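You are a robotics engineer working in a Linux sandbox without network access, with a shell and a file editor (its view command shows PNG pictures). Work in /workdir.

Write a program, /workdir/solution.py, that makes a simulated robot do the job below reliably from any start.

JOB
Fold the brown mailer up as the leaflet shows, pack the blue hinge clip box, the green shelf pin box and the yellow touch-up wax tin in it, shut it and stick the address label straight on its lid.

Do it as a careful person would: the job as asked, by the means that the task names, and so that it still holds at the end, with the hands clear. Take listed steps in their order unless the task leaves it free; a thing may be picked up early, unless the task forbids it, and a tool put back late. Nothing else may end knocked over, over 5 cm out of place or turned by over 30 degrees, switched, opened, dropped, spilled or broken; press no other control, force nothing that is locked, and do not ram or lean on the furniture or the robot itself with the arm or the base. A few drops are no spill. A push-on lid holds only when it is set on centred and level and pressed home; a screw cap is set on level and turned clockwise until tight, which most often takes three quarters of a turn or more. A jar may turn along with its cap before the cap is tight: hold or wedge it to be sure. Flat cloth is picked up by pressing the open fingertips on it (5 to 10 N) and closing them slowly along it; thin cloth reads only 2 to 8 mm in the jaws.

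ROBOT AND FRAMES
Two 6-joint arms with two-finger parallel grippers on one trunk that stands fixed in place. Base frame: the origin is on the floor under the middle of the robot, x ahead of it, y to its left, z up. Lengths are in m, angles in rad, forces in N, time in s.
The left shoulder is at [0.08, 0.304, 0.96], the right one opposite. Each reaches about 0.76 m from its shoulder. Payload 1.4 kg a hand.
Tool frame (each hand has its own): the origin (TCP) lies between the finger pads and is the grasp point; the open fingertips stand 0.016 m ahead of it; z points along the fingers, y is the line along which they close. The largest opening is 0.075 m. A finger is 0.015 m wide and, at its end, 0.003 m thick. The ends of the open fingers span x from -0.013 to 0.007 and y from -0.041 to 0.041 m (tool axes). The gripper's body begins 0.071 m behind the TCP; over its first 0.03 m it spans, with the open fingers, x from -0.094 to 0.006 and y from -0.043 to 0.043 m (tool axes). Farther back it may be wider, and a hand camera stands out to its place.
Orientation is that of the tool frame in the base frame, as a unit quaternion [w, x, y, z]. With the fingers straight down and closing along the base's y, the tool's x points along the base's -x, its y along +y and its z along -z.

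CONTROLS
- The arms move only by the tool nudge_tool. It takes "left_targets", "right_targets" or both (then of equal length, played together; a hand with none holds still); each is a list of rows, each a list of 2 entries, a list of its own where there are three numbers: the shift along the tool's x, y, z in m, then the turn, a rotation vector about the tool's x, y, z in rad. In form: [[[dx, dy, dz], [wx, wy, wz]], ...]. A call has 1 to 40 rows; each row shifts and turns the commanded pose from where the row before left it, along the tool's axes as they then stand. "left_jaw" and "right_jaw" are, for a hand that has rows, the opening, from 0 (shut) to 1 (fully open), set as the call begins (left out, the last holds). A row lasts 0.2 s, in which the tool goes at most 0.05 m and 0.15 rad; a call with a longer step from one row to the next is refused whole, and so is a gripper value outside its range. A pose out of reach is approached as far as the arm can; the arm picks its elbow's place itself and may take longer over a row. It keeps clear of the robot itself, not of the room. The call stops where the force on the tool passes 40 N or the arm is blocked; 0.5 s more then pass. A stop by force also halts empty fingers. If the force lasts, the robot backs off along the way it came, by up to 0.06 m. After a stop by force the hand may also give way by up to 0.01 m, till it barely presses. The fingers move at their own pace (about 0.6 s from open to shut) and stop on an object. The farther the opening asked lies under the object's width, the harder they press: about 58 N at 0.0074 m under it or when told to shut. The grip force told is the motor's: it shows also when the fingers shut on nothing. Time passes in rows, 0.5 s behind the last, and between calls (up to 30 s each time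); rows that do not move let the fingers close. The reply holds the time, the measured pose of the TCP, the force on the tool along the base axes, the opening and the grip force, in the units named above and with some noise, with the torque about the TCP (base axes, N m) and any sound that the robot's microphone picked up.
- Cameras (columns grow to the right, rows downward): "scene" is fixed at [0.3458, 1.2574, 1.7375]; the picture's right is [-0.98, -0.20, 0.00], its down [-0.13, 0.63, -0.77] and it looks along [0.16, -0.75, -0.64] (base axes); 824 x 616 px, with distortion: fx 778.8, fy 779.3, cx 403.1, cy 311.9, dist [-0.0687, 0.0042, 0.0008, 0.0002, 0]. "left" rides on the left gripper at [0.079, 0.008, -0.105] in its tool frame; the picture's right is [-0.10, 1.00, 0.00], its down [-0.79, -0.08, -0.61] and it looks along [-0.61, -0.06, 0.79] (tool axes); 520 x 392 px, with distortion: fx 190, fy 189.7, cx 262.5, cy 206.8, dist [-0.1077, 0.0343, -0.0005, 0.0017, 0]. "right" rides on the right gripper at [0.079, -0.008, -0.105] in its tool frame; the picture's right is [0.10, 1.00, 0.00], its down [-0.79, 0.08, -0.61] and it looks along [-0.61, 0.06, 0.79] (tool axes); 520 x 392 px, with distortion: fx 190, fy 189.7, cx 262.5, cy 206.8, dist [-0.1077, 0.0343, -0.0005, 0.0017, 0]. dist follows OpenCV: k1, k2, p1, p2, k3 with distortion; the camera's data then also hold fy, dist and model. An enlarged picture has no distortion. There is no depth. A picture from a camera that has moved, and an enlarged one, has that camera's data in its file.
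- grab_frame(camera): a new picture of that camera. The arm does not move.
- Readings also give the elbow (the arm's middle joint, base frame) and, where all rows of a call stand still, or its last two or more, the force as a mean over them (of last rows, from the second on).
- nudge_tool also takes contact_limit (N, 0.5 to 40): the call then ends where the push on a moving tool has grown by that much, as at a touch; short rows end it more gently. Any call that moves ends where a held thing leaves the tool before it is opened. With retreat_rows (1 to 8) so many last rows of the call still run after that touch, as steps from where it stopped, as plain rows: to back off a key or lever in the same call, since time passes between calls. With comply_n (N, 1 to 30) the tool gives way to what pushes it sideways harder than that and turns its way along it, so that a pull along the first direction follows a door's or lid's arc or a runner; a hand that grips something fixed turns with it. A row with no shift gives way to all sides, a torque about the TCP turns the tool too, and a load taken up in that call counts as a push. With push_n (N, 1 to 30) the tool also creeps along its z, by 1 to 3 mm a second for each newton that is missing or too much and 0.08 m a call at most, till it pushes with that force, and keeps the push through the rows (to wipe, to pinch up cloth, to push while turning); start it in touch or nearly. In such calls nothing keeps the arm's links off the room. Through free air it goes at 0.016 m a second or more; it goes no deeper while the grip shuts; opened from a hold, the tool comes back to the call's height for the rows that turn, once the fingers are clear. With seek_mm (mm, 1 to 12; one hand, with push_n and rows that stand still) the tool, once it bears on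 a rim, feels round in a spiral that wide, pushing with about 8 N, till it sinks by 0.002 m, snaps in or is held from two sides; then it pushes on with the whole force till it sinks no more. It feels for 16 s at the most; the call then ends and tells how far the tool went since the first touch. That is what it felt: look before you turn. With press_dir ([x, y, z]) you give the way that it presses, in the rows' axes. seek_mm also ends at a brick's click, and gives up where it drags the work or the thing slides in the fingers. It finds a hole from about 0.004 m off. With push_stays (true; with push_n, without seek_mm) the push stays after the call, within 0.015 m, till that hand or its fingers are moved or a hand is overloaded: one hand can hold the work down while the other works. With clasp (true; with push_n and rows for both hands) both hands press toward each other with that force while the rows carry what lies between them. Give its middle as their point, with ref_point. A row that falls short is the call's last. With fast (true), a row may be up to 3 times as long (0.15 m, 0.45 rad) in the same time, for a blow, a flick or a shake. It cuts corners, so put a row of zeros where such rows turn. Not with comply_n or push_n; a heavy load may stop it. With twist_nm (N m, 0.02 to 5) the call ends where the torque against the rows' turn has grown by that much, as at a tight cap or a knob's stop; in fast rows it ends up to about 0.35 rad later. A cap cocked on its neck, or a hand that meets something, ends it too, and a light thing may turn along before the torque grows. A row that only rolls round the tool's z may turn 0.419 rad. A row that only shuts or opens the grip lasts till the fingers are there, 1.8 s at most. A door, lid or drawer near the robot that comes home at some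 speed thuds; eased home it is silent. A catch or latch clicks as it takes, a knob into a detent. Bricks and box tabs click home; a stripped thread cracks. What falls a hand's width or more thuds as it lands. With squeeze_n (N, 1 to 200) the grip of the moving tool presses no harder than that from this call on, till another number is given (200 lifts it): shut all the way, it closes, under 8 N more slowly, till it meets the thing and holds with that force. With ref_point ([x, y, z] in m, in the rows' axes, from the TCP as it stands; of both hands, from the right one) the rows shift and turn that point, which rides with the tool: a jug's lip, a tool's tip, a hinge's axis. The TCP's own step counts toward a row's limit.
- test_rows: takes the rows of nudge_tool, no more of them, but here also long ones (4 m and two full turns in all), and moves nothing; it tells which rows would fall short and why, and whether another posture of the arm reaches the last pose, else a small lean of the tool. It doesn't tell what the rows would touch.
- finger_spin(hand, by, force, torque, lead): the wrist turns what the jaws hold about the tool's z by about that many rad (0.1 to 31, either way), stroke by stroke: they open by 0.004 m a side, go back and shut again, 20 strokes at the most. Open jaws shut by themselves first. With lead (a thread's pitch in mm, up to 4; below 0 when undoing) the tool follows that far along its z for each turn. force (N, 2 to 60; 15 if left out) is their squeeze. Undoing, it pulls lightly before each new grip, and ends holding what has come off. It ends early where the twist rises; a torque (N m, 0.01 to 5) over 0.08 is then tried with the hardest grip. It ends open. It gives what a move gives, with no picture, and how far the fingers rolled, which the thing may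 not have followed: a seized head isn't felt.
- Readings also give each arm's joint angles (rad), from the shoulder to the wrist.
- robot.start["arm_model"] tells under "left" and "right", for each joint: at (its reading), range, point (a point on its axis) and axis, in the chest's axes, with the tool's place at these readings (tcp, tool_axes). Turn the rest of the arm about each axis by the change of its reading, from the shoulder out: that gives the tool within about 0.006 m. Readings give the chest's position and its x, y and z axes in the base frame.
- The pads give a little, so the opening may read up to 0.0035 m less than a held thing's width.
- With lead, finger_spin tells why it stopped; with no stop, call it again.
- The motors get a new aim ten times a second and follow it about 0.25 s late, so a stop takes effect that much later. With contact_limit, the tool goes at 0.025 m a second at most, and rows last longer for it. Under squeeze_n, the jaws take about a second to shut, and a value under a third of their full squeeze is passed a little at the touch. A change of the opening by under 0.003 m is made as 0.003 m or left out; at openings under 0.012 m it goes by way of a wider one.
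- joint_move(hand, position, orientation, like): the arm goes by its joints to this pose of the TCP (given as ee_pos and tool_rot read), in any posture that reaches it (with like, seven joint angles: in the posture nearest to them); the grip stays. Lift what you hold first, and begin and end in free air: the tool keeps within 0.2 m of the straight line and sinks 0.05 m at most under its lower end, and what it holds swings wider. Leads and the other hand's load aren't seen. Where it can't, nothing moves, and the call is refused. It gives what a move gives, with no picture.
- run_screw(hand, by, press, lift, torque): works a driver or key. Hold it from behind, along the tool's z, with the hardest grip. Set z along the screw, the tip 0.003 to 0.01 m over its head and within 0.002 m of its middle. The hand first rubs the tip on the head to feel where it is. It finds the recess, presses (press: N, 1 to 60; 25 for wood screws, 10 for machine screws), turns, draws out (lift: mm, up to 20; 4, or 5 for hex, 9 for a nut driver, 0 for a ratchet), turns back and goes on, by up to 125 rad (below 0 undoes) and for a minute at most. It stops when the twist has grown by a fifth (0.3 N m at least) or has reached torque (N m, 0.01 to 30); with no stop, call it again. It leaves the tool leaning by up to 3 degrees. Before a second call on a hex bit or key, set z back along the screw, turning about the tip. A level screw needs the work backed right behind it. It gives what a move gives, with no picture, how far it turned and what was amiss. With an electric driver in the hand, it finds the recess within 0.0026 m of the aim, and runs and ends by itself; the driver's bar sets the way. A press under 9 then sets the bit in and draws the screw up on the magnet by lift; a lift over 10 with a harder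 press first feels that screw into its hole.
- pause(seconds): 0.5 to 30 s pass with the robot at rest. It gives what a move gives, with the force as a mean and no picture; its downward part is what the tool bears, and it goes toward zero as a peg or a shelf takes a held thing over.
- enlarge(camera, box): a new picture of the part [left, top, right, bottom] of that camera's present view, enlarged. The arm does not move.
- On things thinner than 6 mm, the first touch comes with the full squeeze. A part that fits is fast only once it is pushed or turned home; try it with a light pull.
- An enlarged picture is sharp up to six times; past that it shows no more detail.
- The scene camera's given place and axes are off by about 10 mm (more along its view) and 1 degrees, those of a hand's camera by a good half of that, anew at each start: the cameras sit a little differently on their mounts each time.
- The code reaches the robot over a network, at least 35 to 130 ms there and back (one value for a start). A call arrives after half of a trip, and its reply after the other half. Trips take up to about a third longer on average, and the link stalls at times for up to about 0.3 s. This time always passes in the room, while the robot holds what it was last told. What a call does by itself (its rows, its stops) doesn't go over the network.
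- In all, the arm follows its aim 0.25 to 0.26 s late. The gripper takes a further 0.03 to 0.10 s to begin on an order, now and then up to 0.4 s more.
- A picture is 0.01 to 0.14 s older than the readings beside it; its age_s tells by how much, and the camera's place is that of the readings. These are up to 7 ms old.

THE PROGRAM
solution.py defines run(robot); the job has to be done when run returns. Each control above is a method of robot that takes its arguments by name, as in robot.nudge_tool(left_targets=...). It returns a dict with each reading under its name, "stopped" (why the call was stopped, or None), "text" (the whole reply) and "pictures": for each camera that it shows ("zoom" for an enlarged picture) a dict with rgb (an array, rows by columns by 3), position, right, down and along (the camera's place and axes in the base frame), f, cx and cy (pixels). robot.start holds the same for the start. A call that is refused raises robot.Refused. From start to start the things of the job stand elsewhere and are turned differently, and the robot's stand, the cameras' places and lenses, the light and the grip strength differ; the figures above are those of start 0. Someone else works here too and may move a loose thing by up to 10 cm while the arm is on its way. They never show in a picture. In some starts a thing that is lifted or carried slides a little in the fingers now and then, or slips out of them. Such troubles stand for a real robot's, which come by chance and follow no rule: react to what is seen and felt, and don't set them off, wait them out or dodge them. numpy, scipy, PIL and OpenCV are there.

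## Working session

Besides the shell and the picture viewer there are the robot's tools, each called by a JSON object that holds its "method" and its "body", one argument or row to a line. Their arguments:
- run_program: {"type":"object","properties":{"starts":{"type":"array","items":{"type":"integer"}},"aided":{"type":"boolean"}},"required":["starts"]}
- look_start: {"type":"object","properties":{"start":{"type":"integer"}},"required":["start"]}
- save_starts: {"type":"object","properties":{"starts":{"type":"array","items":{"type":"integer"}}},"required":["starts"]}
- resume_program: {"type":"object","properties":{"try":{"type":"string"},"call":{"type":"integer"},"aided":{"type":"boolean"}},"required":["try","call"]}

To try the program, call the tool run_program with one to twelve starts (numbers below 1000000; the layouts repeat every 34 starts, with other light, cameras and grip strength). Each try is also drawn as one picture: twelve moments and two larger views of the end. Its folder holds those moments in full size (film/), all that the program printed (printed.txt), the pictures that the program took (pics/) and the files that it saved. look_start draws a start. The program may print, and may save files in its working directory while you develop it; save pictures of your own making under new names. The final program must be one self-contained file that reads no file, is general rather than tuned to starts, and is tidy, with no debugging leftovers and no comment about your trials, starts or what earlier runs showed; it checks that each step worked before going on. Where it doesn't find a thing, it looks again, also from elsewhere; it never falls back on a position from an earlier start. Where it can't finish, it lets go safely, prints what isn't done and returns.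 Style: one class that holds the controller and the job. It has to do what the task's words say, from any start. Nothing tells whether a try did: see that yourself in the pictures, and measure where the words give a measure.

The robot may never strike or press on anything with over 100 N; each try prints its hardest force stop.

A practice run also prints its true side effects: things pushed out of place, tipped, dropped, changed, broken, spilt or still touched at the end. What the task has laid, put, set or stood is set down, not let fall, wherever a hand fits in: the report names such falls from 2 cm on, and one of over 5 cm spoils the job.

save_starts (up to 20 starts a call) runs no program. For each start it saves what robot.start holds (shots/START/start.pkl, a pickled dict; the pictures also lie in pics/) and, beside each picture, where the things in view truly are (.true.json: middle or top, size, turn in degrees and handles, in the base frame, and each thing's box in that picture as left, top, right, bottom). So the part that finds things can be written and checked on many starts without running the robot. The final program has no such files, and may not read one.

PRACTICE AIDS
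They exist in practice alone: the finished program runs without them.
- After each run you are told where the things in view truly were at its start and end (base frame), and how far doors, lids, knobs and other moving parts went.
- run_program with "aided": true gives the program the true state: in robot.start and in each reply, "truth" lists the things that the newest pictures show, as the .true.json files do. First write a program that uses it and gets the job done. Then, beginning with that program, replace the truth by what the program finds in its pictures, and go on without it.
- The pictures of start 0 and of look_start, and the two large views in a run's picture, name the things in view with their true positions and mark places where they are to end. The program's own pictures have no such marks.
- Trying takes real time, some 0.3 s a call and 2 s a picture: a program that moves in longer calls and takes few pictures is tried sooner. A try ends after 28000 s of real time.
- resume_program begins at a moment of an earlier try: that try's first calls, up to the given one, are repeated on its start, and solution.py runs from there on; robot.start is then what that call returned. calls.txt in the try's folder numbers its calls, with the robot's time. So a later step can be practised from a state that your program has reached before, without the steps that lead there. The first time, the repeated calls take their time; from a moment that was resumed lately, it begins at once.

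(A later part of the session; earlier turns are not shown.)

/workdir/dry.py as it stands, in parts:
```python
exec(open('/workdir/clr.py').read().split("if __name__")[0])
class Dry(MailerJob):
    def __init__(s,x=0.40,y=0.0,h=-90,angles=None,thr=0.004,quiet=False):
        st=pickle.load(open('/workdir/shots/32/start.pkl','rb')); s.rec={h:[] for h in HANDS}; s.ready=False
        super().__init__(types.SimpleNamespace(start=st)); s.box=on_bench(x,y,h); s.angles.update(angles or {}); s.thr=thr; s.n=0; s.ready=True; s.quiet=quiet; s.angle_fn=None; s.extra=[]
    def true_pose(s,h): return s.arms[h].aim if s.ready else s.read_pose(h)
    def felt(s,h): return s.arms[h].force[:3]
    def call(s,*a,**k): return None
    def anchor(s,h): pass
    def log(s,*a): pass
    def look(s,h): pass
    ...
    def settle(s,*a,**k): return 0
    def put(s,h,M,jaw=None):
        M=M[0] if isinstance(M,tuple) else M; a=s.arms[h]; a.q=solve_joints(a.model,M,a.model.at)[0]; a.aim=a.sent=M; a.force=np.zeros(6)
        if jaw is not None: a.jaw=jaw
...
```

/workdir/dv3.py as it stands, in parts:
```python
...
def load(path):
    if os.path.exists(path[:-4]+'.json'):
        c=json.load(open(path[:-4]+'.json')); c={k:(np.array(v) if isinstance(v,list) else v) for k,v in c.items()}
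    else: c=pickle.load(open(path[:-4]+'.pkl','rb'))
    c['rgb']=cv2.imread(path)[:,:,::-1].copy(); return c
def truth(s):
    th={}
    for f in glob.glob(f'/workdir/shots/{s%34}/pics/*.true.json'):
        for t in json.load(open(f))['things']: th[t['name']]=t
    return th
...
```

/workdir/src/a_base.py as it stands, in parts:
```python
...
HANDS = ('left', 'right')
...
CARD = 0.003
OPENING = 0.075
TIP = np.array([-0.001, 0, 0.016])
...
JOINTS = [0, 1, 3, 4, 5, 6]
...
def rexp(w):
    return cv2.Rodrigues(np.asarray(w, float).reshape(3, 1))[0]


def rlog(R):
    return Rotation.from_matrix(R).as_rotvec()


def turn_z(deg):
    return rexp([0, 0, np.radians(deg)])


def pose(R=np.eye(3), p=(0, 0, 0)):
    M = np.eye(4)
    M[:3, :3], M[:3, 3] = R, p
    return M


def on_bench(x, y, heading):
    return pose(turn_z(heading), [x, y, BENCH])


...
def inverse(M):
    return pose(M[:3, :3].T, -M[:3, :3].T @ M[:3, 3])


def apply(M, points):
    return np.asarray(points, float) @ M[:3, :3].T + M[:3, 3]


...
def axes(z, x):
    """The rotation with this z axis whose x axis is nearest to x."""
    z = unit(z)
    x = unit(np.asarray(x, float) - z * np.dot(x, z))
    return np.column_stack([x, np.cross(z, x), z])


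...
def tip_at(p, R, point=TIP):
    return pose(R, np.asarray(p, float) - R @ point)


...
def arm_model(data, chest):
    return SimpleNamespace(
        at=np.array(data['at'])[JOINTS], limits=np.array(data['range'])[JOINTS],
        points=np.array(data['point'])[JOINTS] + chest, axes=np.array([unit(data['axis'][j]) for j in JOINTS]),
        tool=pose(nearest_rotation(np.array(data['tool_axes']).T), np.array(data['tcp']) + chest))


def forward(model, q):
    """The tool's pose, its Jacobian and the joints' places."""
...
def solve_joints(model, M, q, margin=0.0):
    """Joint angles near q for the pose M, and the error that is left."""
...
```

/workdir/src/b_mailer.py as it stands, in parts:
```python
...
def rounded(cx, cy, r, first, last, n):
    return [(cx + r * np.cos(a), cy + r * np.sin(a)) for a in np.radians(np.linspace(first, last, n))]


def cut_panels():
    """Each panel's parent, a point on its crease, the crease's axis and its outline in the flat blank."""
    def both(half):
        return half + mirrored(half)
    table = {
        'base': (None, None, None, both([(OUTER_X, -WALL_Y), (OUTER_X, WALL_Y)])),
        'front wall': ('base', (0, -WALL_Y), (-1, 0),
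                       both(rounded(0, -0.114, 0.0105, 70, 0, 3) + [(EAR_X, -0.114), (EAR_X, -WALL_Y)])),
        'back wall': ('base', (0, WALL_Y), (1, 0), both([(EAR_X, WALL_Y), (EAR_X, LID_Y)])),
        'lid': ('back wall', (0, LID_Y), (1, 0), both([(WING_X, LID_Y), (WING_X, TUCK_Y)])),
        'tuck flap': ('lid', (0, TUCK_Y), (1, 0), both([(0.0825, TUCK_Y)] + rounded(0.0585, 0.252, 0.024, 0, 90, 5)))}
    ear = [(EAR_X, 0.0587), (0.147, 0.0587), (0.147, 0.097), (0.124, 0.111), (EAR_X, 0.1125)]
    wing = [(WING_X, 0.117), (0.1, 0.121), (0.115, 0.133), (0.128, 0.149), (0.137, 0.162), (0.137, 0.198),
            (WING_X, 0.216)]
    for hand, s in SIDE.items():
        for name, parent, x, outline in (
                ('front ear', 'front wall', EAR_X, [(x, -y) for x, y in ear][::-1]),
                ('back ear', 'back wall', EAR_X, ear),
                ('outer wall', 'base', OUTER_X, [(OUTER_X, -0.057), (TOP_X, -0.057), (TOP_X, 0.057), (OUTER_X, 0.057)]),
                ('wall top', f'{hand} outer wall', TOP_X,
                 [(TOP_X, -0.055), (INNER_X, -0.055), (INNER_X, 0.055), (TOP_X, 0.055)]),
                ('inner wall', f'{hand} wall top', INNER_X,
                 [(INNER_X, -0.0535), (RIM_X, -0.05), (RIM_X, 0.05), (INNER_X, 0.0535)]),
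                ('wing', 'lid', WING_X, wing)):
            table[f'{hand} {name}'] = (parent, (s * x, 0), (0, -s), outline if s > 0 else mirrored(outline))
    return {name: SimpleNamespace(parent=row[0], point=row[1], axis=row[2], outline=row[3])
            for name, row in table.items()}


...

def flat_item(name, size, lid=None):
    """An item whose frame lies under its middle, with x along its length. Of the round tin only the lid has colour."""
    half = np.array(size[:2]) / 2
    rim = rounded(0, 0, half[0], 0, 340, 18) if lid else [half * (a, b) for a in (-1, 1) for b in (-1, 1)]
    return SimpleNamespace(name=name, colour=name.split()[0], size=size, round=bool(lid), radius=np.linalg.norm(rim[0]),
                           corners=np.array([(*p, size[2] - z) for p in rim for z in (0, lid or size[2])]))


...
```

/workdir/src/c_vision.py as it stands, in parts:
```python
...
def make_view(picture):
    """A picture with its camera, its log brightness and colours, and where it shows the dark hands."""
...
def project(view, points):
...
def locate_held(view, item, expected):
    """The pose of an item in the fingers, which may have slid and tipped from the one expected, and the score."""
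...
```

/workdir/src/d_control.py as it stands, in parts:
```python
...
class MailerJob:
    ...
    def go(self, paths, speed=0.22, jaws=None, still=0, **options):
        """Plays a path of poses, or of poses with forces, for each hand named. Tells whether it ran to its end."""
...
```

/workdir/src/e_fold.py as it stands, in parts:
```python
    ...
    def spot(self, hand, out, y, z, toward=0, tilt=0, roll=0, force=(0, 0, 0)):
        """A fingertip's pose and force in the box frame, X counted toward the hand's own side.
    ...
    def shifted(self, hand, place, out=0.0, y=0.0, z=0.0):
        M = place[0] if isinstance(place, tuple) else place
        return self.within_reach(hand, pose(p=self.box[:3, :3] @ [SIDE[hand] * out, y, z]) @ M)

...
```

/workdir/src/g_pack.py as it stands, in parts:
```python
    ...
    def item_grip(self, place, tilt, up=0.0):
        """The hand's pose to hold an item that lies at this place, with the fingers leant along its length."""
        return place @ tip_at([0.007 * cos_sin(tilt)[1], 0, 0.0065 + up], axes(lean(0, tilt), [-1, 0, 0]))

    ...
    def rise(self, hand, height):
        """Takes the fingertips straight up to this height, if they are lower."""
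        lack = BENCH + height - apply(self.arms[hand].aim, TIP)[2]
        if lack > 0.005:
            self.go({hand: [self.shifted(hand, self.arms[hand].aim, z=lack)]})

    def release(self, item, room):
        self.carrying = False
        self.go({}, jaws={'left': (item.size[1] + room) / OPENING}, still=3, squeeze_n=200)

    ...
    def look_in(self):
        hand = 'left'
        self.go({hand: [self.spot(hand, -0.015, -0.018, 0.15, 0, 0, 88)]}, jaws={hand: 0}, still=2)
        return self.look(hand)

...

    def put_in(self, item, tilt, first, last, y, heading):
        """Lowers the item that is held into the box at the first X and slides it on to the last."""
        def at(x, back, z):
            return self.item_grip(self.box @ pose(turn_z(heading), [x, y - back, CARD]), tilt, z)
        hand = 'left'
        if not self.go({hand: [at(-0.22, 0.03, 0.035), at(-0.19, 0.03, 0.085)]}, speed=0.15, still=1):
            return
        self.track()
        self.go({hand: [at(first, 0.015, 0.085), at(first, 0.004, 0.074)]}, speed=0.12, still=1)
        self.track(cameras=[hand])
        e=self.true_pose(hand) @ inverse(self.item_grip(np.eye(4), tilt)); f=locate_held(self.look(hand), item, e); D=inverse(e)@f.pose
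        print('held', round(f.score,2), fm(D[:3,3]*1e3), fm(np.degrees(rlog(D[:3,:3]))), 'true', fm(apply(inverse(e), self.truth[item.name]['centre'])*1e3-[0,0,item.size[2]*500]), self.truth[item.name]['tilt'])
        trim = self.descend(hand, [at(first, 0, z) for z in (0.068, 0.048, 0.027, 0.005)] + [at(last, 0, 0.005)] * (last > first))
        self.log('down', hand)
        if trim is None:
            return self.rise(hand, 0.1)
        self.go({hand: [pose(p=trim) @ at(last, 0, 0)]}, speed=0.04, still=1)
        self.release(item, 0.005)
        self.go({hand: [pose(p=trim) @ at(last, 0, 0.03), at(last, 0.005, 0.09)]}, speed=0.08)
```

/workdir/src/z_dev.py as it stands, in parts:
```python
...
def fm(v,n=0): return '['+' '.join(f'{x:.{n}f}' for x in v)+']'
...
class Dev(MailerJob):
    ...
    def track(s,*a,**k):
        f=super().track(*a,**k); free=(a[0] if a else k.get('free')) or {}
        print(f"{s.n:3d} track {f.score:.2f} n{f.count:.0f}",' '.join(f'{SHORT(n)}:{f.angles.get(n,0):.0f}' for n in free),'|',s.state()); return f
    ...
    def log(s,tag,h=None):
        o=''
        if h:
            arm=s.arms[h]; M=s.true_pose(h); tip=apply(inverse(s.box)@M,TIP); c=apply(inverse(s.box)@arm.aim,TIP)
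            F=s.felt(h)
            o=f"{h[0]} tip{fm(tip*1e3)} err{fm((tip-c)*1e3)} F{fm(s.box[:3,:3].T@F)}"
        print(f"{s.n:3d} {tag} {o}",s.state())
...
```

```bash
cd /workdir && head -60 runs/076_start32/printed.txt
```

```text
336 slid l tip[-41 -58 35] err[4 0 -1] F[-0 0 -1]  dbox[-1 -2 -0]
340 track 0.74 n600  |  dbox[-3 -0 0]
343 blue true [505 387 749] 174 tilt0 err [5 -2] -2 inbox [-403 81 9] 82 
345 green true [448 250 748] -6 tilt0 err [3 0] 0 inbox [-268 19 8] 82 
347 yellow true [572 260 748] -102 tilt0 err [2 -1] -78 inbox [-274 144 8] -14 
349 blue true [505 387 749] 174 tilt0 err [0 -4] -1 inbox [-403 81 9] 82 
351 blue true [505 387 749] 174 tilt0 err [2 -6] -1 inbox [-403 81 9] 82 
     off [-9 -7 4] trim [0 0 0]
     off [-6 -4 4] trim [-6 -5 3]
     off [1 -1 -1] trim [-10 -7 6]
     off [0 1 -1] trim [-10 -7 6]
355 around l tip[-401 83 8] err[10 7 -5] F[-1 -2 4]  dbox[-3 -0 0]
356 width 0.0512 l tip[-401 82 7] err[10 6 -6] F[-1 -2 4]  dbox[-3 -0 0]
tilt 35
360 track 0.76 n561  |  dbox[-4 2 0]
362 track 0.73 n229  |  dbox[-5 0 -0]
held 0.47 [15 5 -10] [0 1 -0] true [1 6 -6] 2
     off [-3 3 3] trim [0 0 0]
     off [-3 0 -0] trim [-2 2 2]
     off [-1 -2 -1] trim [-4 2 2]
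     off [-2 -0 -2] trim [-5 1 2]
     off [1 1 1] trim [-7 1 1]
     off [1 1 1] trim [-7 1 1]
     off [0 1 -1] trim [-7 1 1]
370 down l tip[33 8 16] err[7 -2 1] F[-0 1 -1]  dbox[-5 0 -0]
fit 0.72  dbox[-10 -4 0]
score 0.72 [30 3 3] 375 blue true [444 -48 752] -179 tilt0 err [3 -11] -0 inbox [29 5 12] 89 
377 green true [448 250 748] -6 tilt0 err [1 -3] -1 inbox [-268 19 8] 82 
379 green true [448 250 748] -6 tilt0 err [-1 -5] -1 inbox [-268 19 8] 82 
     off [-7 -4 3] trim [0 0 0]
     off [-4 -2 1] trim [-5 -3 2]
     off [-1 -1 -1] trim [-8 -4 3]
     off [-1 -1 -0] trim [-8 -4 3]
383 around l tip[-272 18 8] err[8 5 -3] F[-1 -1 2]  dbox[-10 -4 0]
384 width 0.0433 l tip[-272 17 7] err[9 4 -4] F[-1 -1 3]  dbox[-10 -4 0]
tilt 35
388 track 0.74 n518  |  dbox[-4 0 0]
390 track 0.71 n296  |  dbox[-3 0 0]
held 0.69 [5 2 -5] [0 6 -0] true [1 6 -4] 1
     off [-7 2 2] trim [0 0 0]
     off [-2 -2 2] trim [-5 2 2]
     off [-1 -1 -1] trim [-6 0 3]
     off [-1 0 -3] trim [-6 0 3]
     off [-0 -0 -0] trim [-7 1 1]
     off [-1 1 0] trim [-7 1 1]
     off [-1 0 -0] trim [-7 1 1]
     off [4 -1 -1] trim [-7 1 1]
     off [1 -2 -2] trim [-4 -0 -0]
     off [1 -2 -2] trim [-3 -2 -2]
401 down l tip[-6 11 16] err[2 3 3] F[0 1 -2]  dbox[4 1 1]
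fit 0.69  dbox[-7 -4 1]
score 0.67 [40 5 3] 406 blue true [447 -64 752] -177 tilt0 err [4 -10] -0 inbox [36 5 12] -90 
score 0.86 [-20 8 3] 406 green true [448 -7 751] 2 tilt0 err [4 -7] -0 inbox [-21 9 11] 89 
408 yellow true [572 260 748] -102 tilt0 err [5 -4] -54 inbox [-286 125 8] -11 
410 yellow true [572 260 748] -102 tilt0 err [4 -7] 90 inbox [-286 125 8] -11 
     off [-11 -6 2] trim [0 0 0]
     off [-3 -0 7] trim [-8 -4 1]
     off [-1 0 -1] trim [-10 -4 6]
     off [-2 -3 -5] trim [-10 -4 6]
     off [-1 1 0] trim [-11 -6 3]
```

```bash
cd /workdir && ls runs/076_start32/film | tr '\n' ' '; python3 - <<'E'
import cv2
im=cv2.imread('/workdir/runs/076_start32/film.png'); print(im.shape); h=im.shape[0]; cv2.imwrite('/workdir/v/a.png',im[int(h*0.52):])
E
```

```text
00_620s.png 01_620s.png 02_653s.png 03_653s.png 04_653s.png 05_690s.png 06_690s.png 07_729s.png 08_729s.png 09_729s.png 10_744s.png 11_744s.png (1000, 1280, 3)
```

View /workdir/v/a.png

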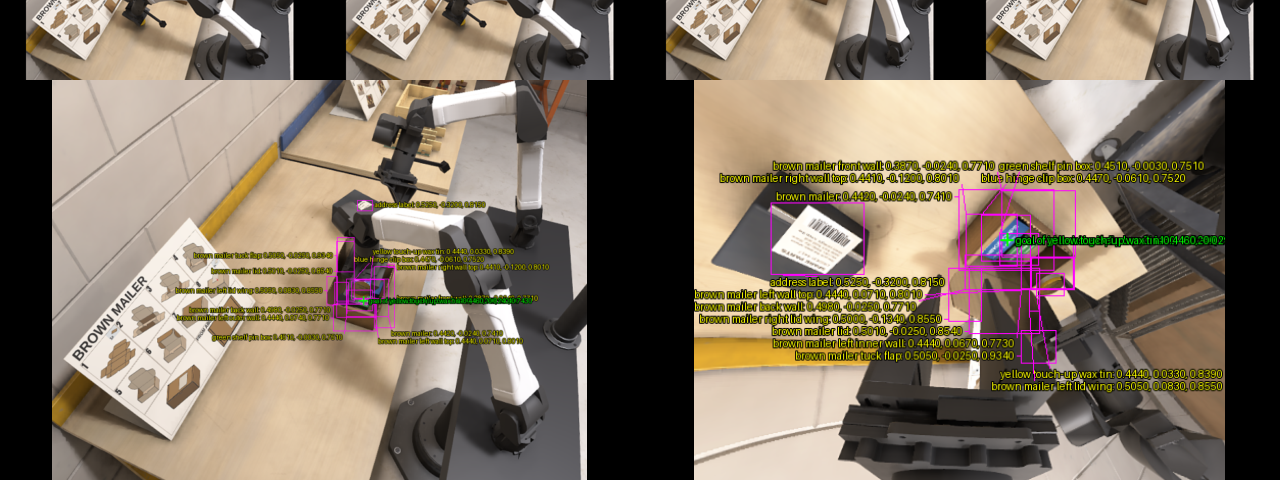

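```bash
cd /workdir && cat > t8.py <<'E'
exec(open('/workdir/dry.py').read())
D=Dry(0.442,-0.024,-91); m=D.arms['left'].model
for tilt,h,x in ((18,0,-0.055),(35,90,0.03)):
    M=D.item_grip(D.box@pose(turn_z(h),[x,0,CARD]),tilt,0.04); q,e=solve_joints(m,M,m.at); F,J,P=forward(m,q)
    print(fm(np.degrees(q)),[fm(apply(inverse(D.box),p)*1e3) for p in P[2:]],[fm(D.box[:3,:3].T@a,2) for a in J[3:].T[3:]]); print([fm(apply(inverse(M),p)*1e3) for p in P[3:]])
st=pickle.load(open('shots/0/start.pkl','rb')); v=make_view(st['pictures']['scene']); im=v.rgb[:,:,::-1].copy(); S=3; im=cv2.resize(im,None,fx=S,fy=S,interpolation=cv2.INTER_CUBIC)
for h in HANDS:
    m=arm_model(st['arm_model'][h],np.array(st['chest position'])); F,J,P=forward(m,np.array(st[h+'_joint angles'])[JOINTS])
    for i in (3,4,5):
        a,b=project(v,[P[i]-0.05*J[3:,i],P[i]+0.05*J[3:,i]])*S; cv2.line(im,tuple(np.int32(a)),tuple(np.int32(b)),[(0,0,255),(0,255,0),(255,0,0)][i-3],2); cv2.circle(im,tuple(np.int32(b)),5,(0,255,255),-1)
cv2.imwrite('v/a.png',im[30*S:400*S,480*S:800*S])
E
python3 t8.py
```

```text
[34 47 78 45 75 -56] ['[-202 -209 400]', '[-75 -11 309]', '[-47 33 243]', '[-57 -0 203]'] ['[-0.84 0.54 0.00]', '[0.53 0.83 0.17]', '[-0.31 -0.00 0.95]']
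['[-60 -11 -238]', '[-66 33 -166]', '[-44 -0 -131]']
[48 47 82 25 115 41] ['[-160 -242 399]', '[7 -87 290]', '[56 -41 241]', '[30 -45 195]'] ['[-0.68 0.73 0.00]', '[0.66 0.61 0.43]', '[-0.00 -0.57 0.82]']
['[-65 23 -234]', '[-74 -26 -166]', '[-44 -0 -131]']
```

View /workdir/v/a.png

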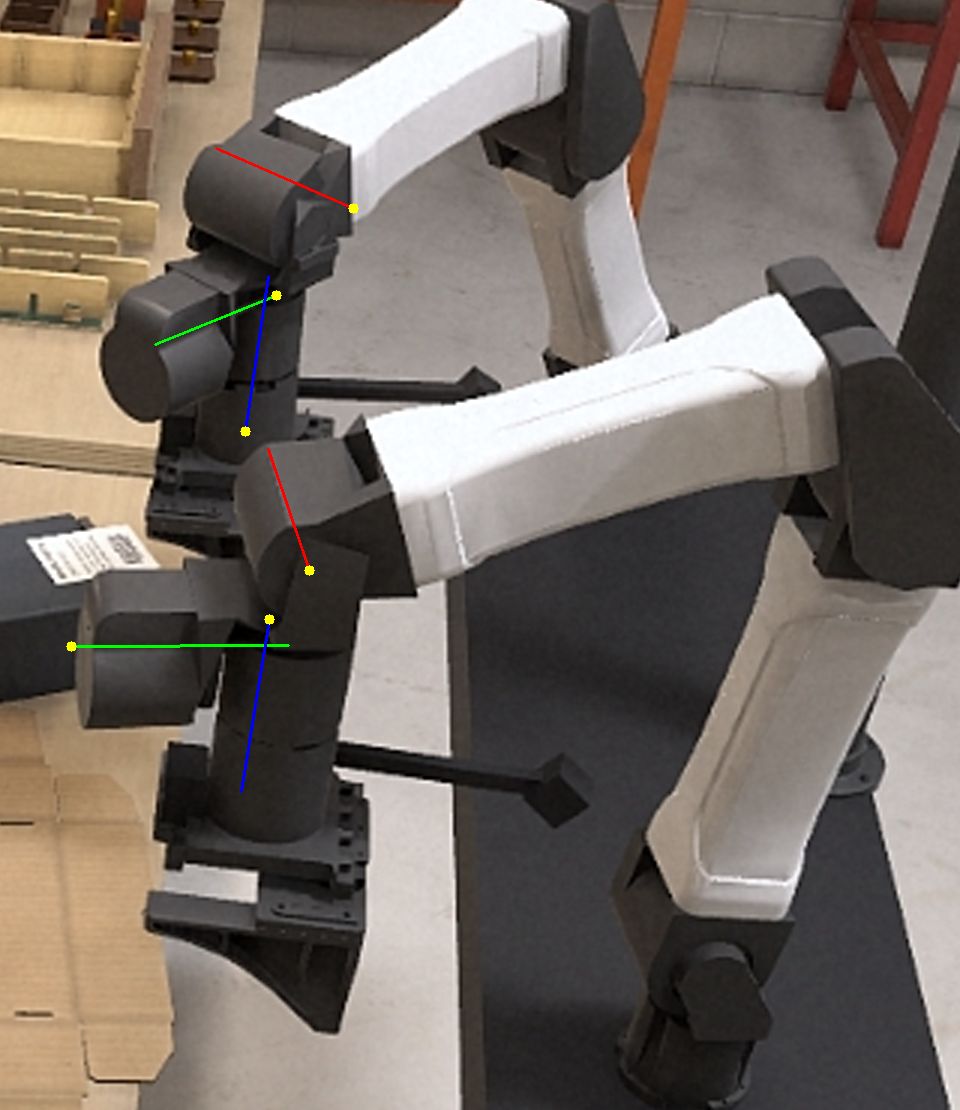

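```bash
cd /workdir
python3 - <<'E'
p='/workdir/dry.py'; s=open(p).read()
s=s.replace("            for h in HANDS:\n                for k,P in C[h].items():","            for h in HANDS:\n                C[h]['wrist']=apply(inverse(s.box),wrist(s.arms[h].model,s.rec[h][i][2] if s.rec[h] else s.arms[h].q))\n                for k,P in C[h].items():")
s=s.replace("class Dry(","""def wrist(m,q):
    F,J,P=forward(m,q); o=[]
    for i,r,a,b in((4,0.032,0,0.05),(3,0.035,-0.036,0.036)):
        R=axes(J[3:,i],[0.3,0.2,0.9]); o+=[P[i]+R@[r*np.cos(t),r*np.sin(t),z] for t in np.linspace(0,6.28,20) for z in np.linspace(a,b,6)]
    return np.array(o)
class Dry(""")
open(p,'w').write(s)
p='/workdir/src/b_mailer.py'; s=open(p).read()
a=s.index('def flat_item'); s=s[:a]+'''def flat_item(name, size, tilts, lowered, set_down, shove=0.0, lid=None):
    """An item whose frame lies under its middle; the jaws close along its y. Of the round tin only the lid has colour.

    It is lowered into the box at one X and Y with the fingers at one of the tilts, set down at another, and then
    shoved so far to the right.
    """
    half = np.array(size[:2]) / 2
    rim = rounded(0, 0, half[0], 0, 340, 18) if lid else [half * (a, b) for a in (-1, 1) for b in (-1, 1)]
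    return SimpleNamespace(name=name, colour=name.split()[0], size=size, round=bool(lid), radius=np.linalg.norm(rim[0]),
                           corners=np.array([(*p, size[2] - z) for p in rim for z in (0, lid or size[2])]),
                           tilts=tilts, lowered=lowered, set_down=set_down, shove=shove)


ITEMS = (flat_item('blue hinge clip box', (0.09, 0.052, 0.018), (35, 39, 30), (0.028, 0.002), (0.032, 0.006), 0.015),
         flat_item('green shelf pin box', (0.044, 0.064, 0.016), (42, 45), (-0.024, 0.02), (-0.024, 0.03)),
         flat_item('yellow touch-up wax tin', (0.048, 0.048, 0.016), (25,), (-0.026, -0.021), (-0.026, -0.015), lid=0.007))
'''; open(p,'w').write(s)
p='/workdir/src/g_pack.py'; s=open(p).read()
a=s.index('    def put_in')
s=s[:a]+'''    def put_in(self, item, tilt):
        """Lowers the item that is held into its place in the box and lets go."""
        def at(x, y, z):
            return self.item_grip(self.box @ pose(turn_z(90), [x, y, CARD]), tilt, z)
        hand, (x, y) = 'left', item.lowered
        if not self.go({hand: [at(-0.23, -0.025, 0.035), at(-0.19, -0.025, 0.085)]}, speed=0.15, still=1):
            return
        self.track()
        self.go({hand: [at(x, y - 0.02, 0.085), at(x, y - 0.004, 0.074)]}, speed=0.12, still=1)
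        self.track(cameras=[hand])
        self.hlog(item, tilt)
        trim = self.descend(hand, [at(x, y, z) for z in (0.068, 0.048, 0.027, 0.005)] + [at(*item.set_down, 0.004)])
        self.log('down', hand)
        if trim is None:
            return self.rise(hand, 0.1)
        path = [at(*item.set_down, 0)]
        self.go({hand: [pose(p=trim) @ path[0]]}, speed=0.04, still=1)
        self.release(item, 0.005)
        if item.shove:
            finger = TIP + [0, item.size[1] / 2 + 0.0025, 0]
            rolled = tip_at(apply(path[0], finger), rexp(self.box[:3, 1] * -0.3) @ path[0][:3, :3], finger)
            path += [self.shifted(hand, rolled, 0, 0, 0.002), self.shifted(hand, rolled, -item.shove - 0.0025, 0, 0.002),
                     self.shifted(hand, rolled, 0.005 - item.shove, 0, 0.004)]
        path += [self.shifted(hand, path[-1], z=0.03), self.shifted(hand, path[-1], 0, -0.005, 0.085)]
        self.go({hand: [pose(p=trim) @ M for M in path[1:]]}, speed=0.05)
'''; open(p,'w').write(s)
p='/workdir/src/z_dev.py'; s=open(p).read()
s+='''
def hlog(self,item,tilt):
    e=self.true_pose('left') @ inverse(self.item_grip(np.eye(4), tilt)); f=locate_held(self.look('left'), item, e); D=inverse(e)@f.pose
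    if item.name in self.truth: print('held', round(f.score,2), fm(D[:3,3]*1e3), fm(np.degrees(rlog(D[:3,:3]))), 'true', fm(apply(inverse(e), self.truth[item.name]['centre'])*1e3-[0,0,item.size[2]*500]), self.truth[item.name]['tilt'])
Dev.hlog=hlog
'''; open(p,'w').write(s)
E
cat > t1.py <<'E'
exec(open('/workdir/dry.py').read())
Dry.lab=Dry.ilog=Dry.hlog=lambda *a:None
def descend(s,h,aims): s.go({h:aims}); return np.zeros(3)
Dry.descend=descend
A={f'{h} {k}':v for h in HANDS for k,v in (('outer wall',90),('wall top',81),('inner wall',99),('front ear',90),('back ear',90))}
A.update({'front wall':89,'back wall':89})
for b in ((0.44,-0.02,-88),(0.44,0.1,-88),(0.44,-0.02,-70)):
  D=Dry(*b,A,quiet=True,thr=0.012); print(b)
  D.put('right',D.spot('right',0.2,-0.03,0.18,20,22,30))
  for it in ITEMS:
    D.put('left',D.item_grip(on_bench(0.45,0.45,20),it.tilts[0],0.03),it.size[1]/OPENING); print(it.name)
    D.put_in(it,it.tilts[0])
  D.look_in()
E
python3 t1.py | sed 's/l[a-z]*-bench:[0-9-]* *//g'
```

```text
(0.44, -0.02, -88)
blue hinge clip box
 3 rows5 l[32 10 13] lfin-lid:7 lfin-rfe:10 lfin-rwt:7 lfin-riw:7 lfin-rw:8
 4 rows2 l[32 10 9] lfin-lid:7 lfin-rfe:10 lfin-rwt:7 lfin-riw:7 lfin-rw:8
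 5 rows4 l[32 10 9] lfin-lid:7 lfin-rfe:8 lfin-row:11 lfin-rwt:4 lfin-riw:4 lfin-rw:7
 6 rows15 l[41 5 107] ltip-riw:11 lfin-lid:7 lfin-tf:8 lfin-rwt:7 lfin-riw:7
green shelf pin box
 8 rows9 l[-24 21 84] lfin-tf:10
 9 rows5 l[-24 35 13] lfin-lid:-1 lfin-tf:6 lfin-lwt:9 lfin-liw:9 lfin-lw:5 lpal-lid:3
10 rows2 l[-24 35 9] lfin-lid:-1 lfin-lwt:9 lfin-liw:9 lfin-lw:5 lpal-lid:3
11 rows4 l[-24 35 9] lfin-lid:-1 lfin-lfe:10 lfin-lwt:6 lfin-liw:6 lfin-lw:2 lpal-lid:3
12 rows9 l[-24 30 94] lfin-lid:-1 lfin-tf:-1 lfin-lwt:6 lfin-liw:6 lfin-lw:2 lpal-lid:3 lpal-tf:5
yellow touch-up wax tin
15 rows5 l[-26 -12 13] lfin-fw:7 lfin-lid:12
16 rows2 l[-26 -12 9] lfin-fw:10 lfin-lid:12
17 rows4 l[-26 -12 9] lfin-fw:10 lfin-lid:12
18 rows9 l[-26 -17 94] lfin-lid:12
19 rows14 l[15 -18 150] lfin-tf:11 lpal-tf:4
(0.44, 0.1, -88)
blue hinge clip box
 3 rows5 l[32 10 13] lfin-lid:7 lfin-rfe:10 lfin-rwt:7 lfin-riw:7 lfin-rw:8
 4 rows2 l[32 10 9] lfin-lid:7 lfin-rfe:10 lfin-rwt:7 lfin-riw:7 lfin-rw:8
 5 rows4 l[32 10 9] lfin-lid:7 lfin-rfe:8 lfin-row:11 lfin-rwt:4 lfin-riw:4 lfin-rw:7
 6 rows15 l[41 5 107] ltip-riw:11 lfin-lid:7 lfin-tf:8 lfin-rwt:7 lfin-riw:7
green shelf pin box
 8 rows9 l[-24 21 84] lfin-tf:10
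 9 rows5 l[-24 35 13] lfin-lid:-1 lfin-tf:6 lfin-lwt:9 lfin-liw:9 lfin-lw:5 lpal-lid:3
10 rows2 l[-24 35 9] lfin-lid:-1 lfin-lwt:9 lfin-liw:9 lfin-lw:5 lpal-lid:3
11 rows4 l[-24 35 9] lfin-lid:-1 lfin-lfe:10 lfin-lwt:6 lfin-liw:6 lfin-lw:2 lpal-lid:3
12 rows9 l[-24 30 94] lfin-lid:-1 lfin-tf:-1 lfin-lwt:6 lfin-liw:6 lfin-lw:2 lpal-lid:3 lpal-tf:5
yellow touch-up wax tin
15 rows5 l[-26 -12 13] lfin-fw:7 lfin-lid:12
16 rows2 l[-26 -12 9] lfin-fw:10 lfin-lid:12
17 rows4 l[-26 -12 9] lfin-fw:10 lfin-lid:12
18 rows9 l[-26 -17 94] lfin-lid:12
19 rows14 l[15 -18 150] lfin-tf:6 lpal-tf:-1 CMD:11
(0.44, -0.02, -70)
blue hinge clip box
 3 rows5 l[32 10 13] lfin-lid:7 lfin-rfe:10 lfin-rwt:7 lfin-riw:7 lfin-rw:8
 4 rows2 l[32 10 9] lfin-lid:7 lfin-rfe:10 lfin-rwt:7 lfin-riw:7 lfin-rw:8
 5 rows4 l[32 10 9] lfin-lid:7 lfin-rfe:8 lfin-row:11 lfin-rwt:4 lfin-riw:4 lfin-rw:7
 6 rows15 l[41 5 107] ltip-riw:11 lfin-lid:7 lfin-tf:8 lfin-rwt:7 lfin-riw:7
green shelf pin box
 7 rows14 l[-190 -20 95] lBODYcam:7
 8 rows9 l[-24 21 84] lfin-tf:10
 9 rows5 l[-24 35 13] lfin-lid:-1 lfin-tf:6 lfin-lwt:9 lfin-liw:9 lfin-lw:5 lpal-lid:3
10 rows2 l[-24 35 9] lfin-lid:-1 lfin-lwt:9 lfin-liw:9 lfin-lw:5 lpal-lid:3
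11 rows4 l[-24 35 9] lfin-lid:-1 lfin-lfe:10 lfin-lwt:6 lfin-liw:6 lfin-lw:2 lpal-lid:3
12 rows9 l[-24 30 94] lfin-lid:-1 lfin-tf:-1 lfin-lwt:6 lfin-liw:6 lfin-lw:2 lpal-lid:3 lpal-tf:5
yellow touch-up wax tin
15 rows5 l[-26 -12 13] lfin-fw:7 lfin-lid:12
16 rows2 l[-26 -12 9] lfin-fw:10 lfin-lid:12
17 rows4 l[-26 -12 9] lfin-fw:10 lfin-lid:12
18 rows9 l[-26 -17 94] lfin-lid:12
19 rows14 l[15 -18 150] lpal-tf:9
```

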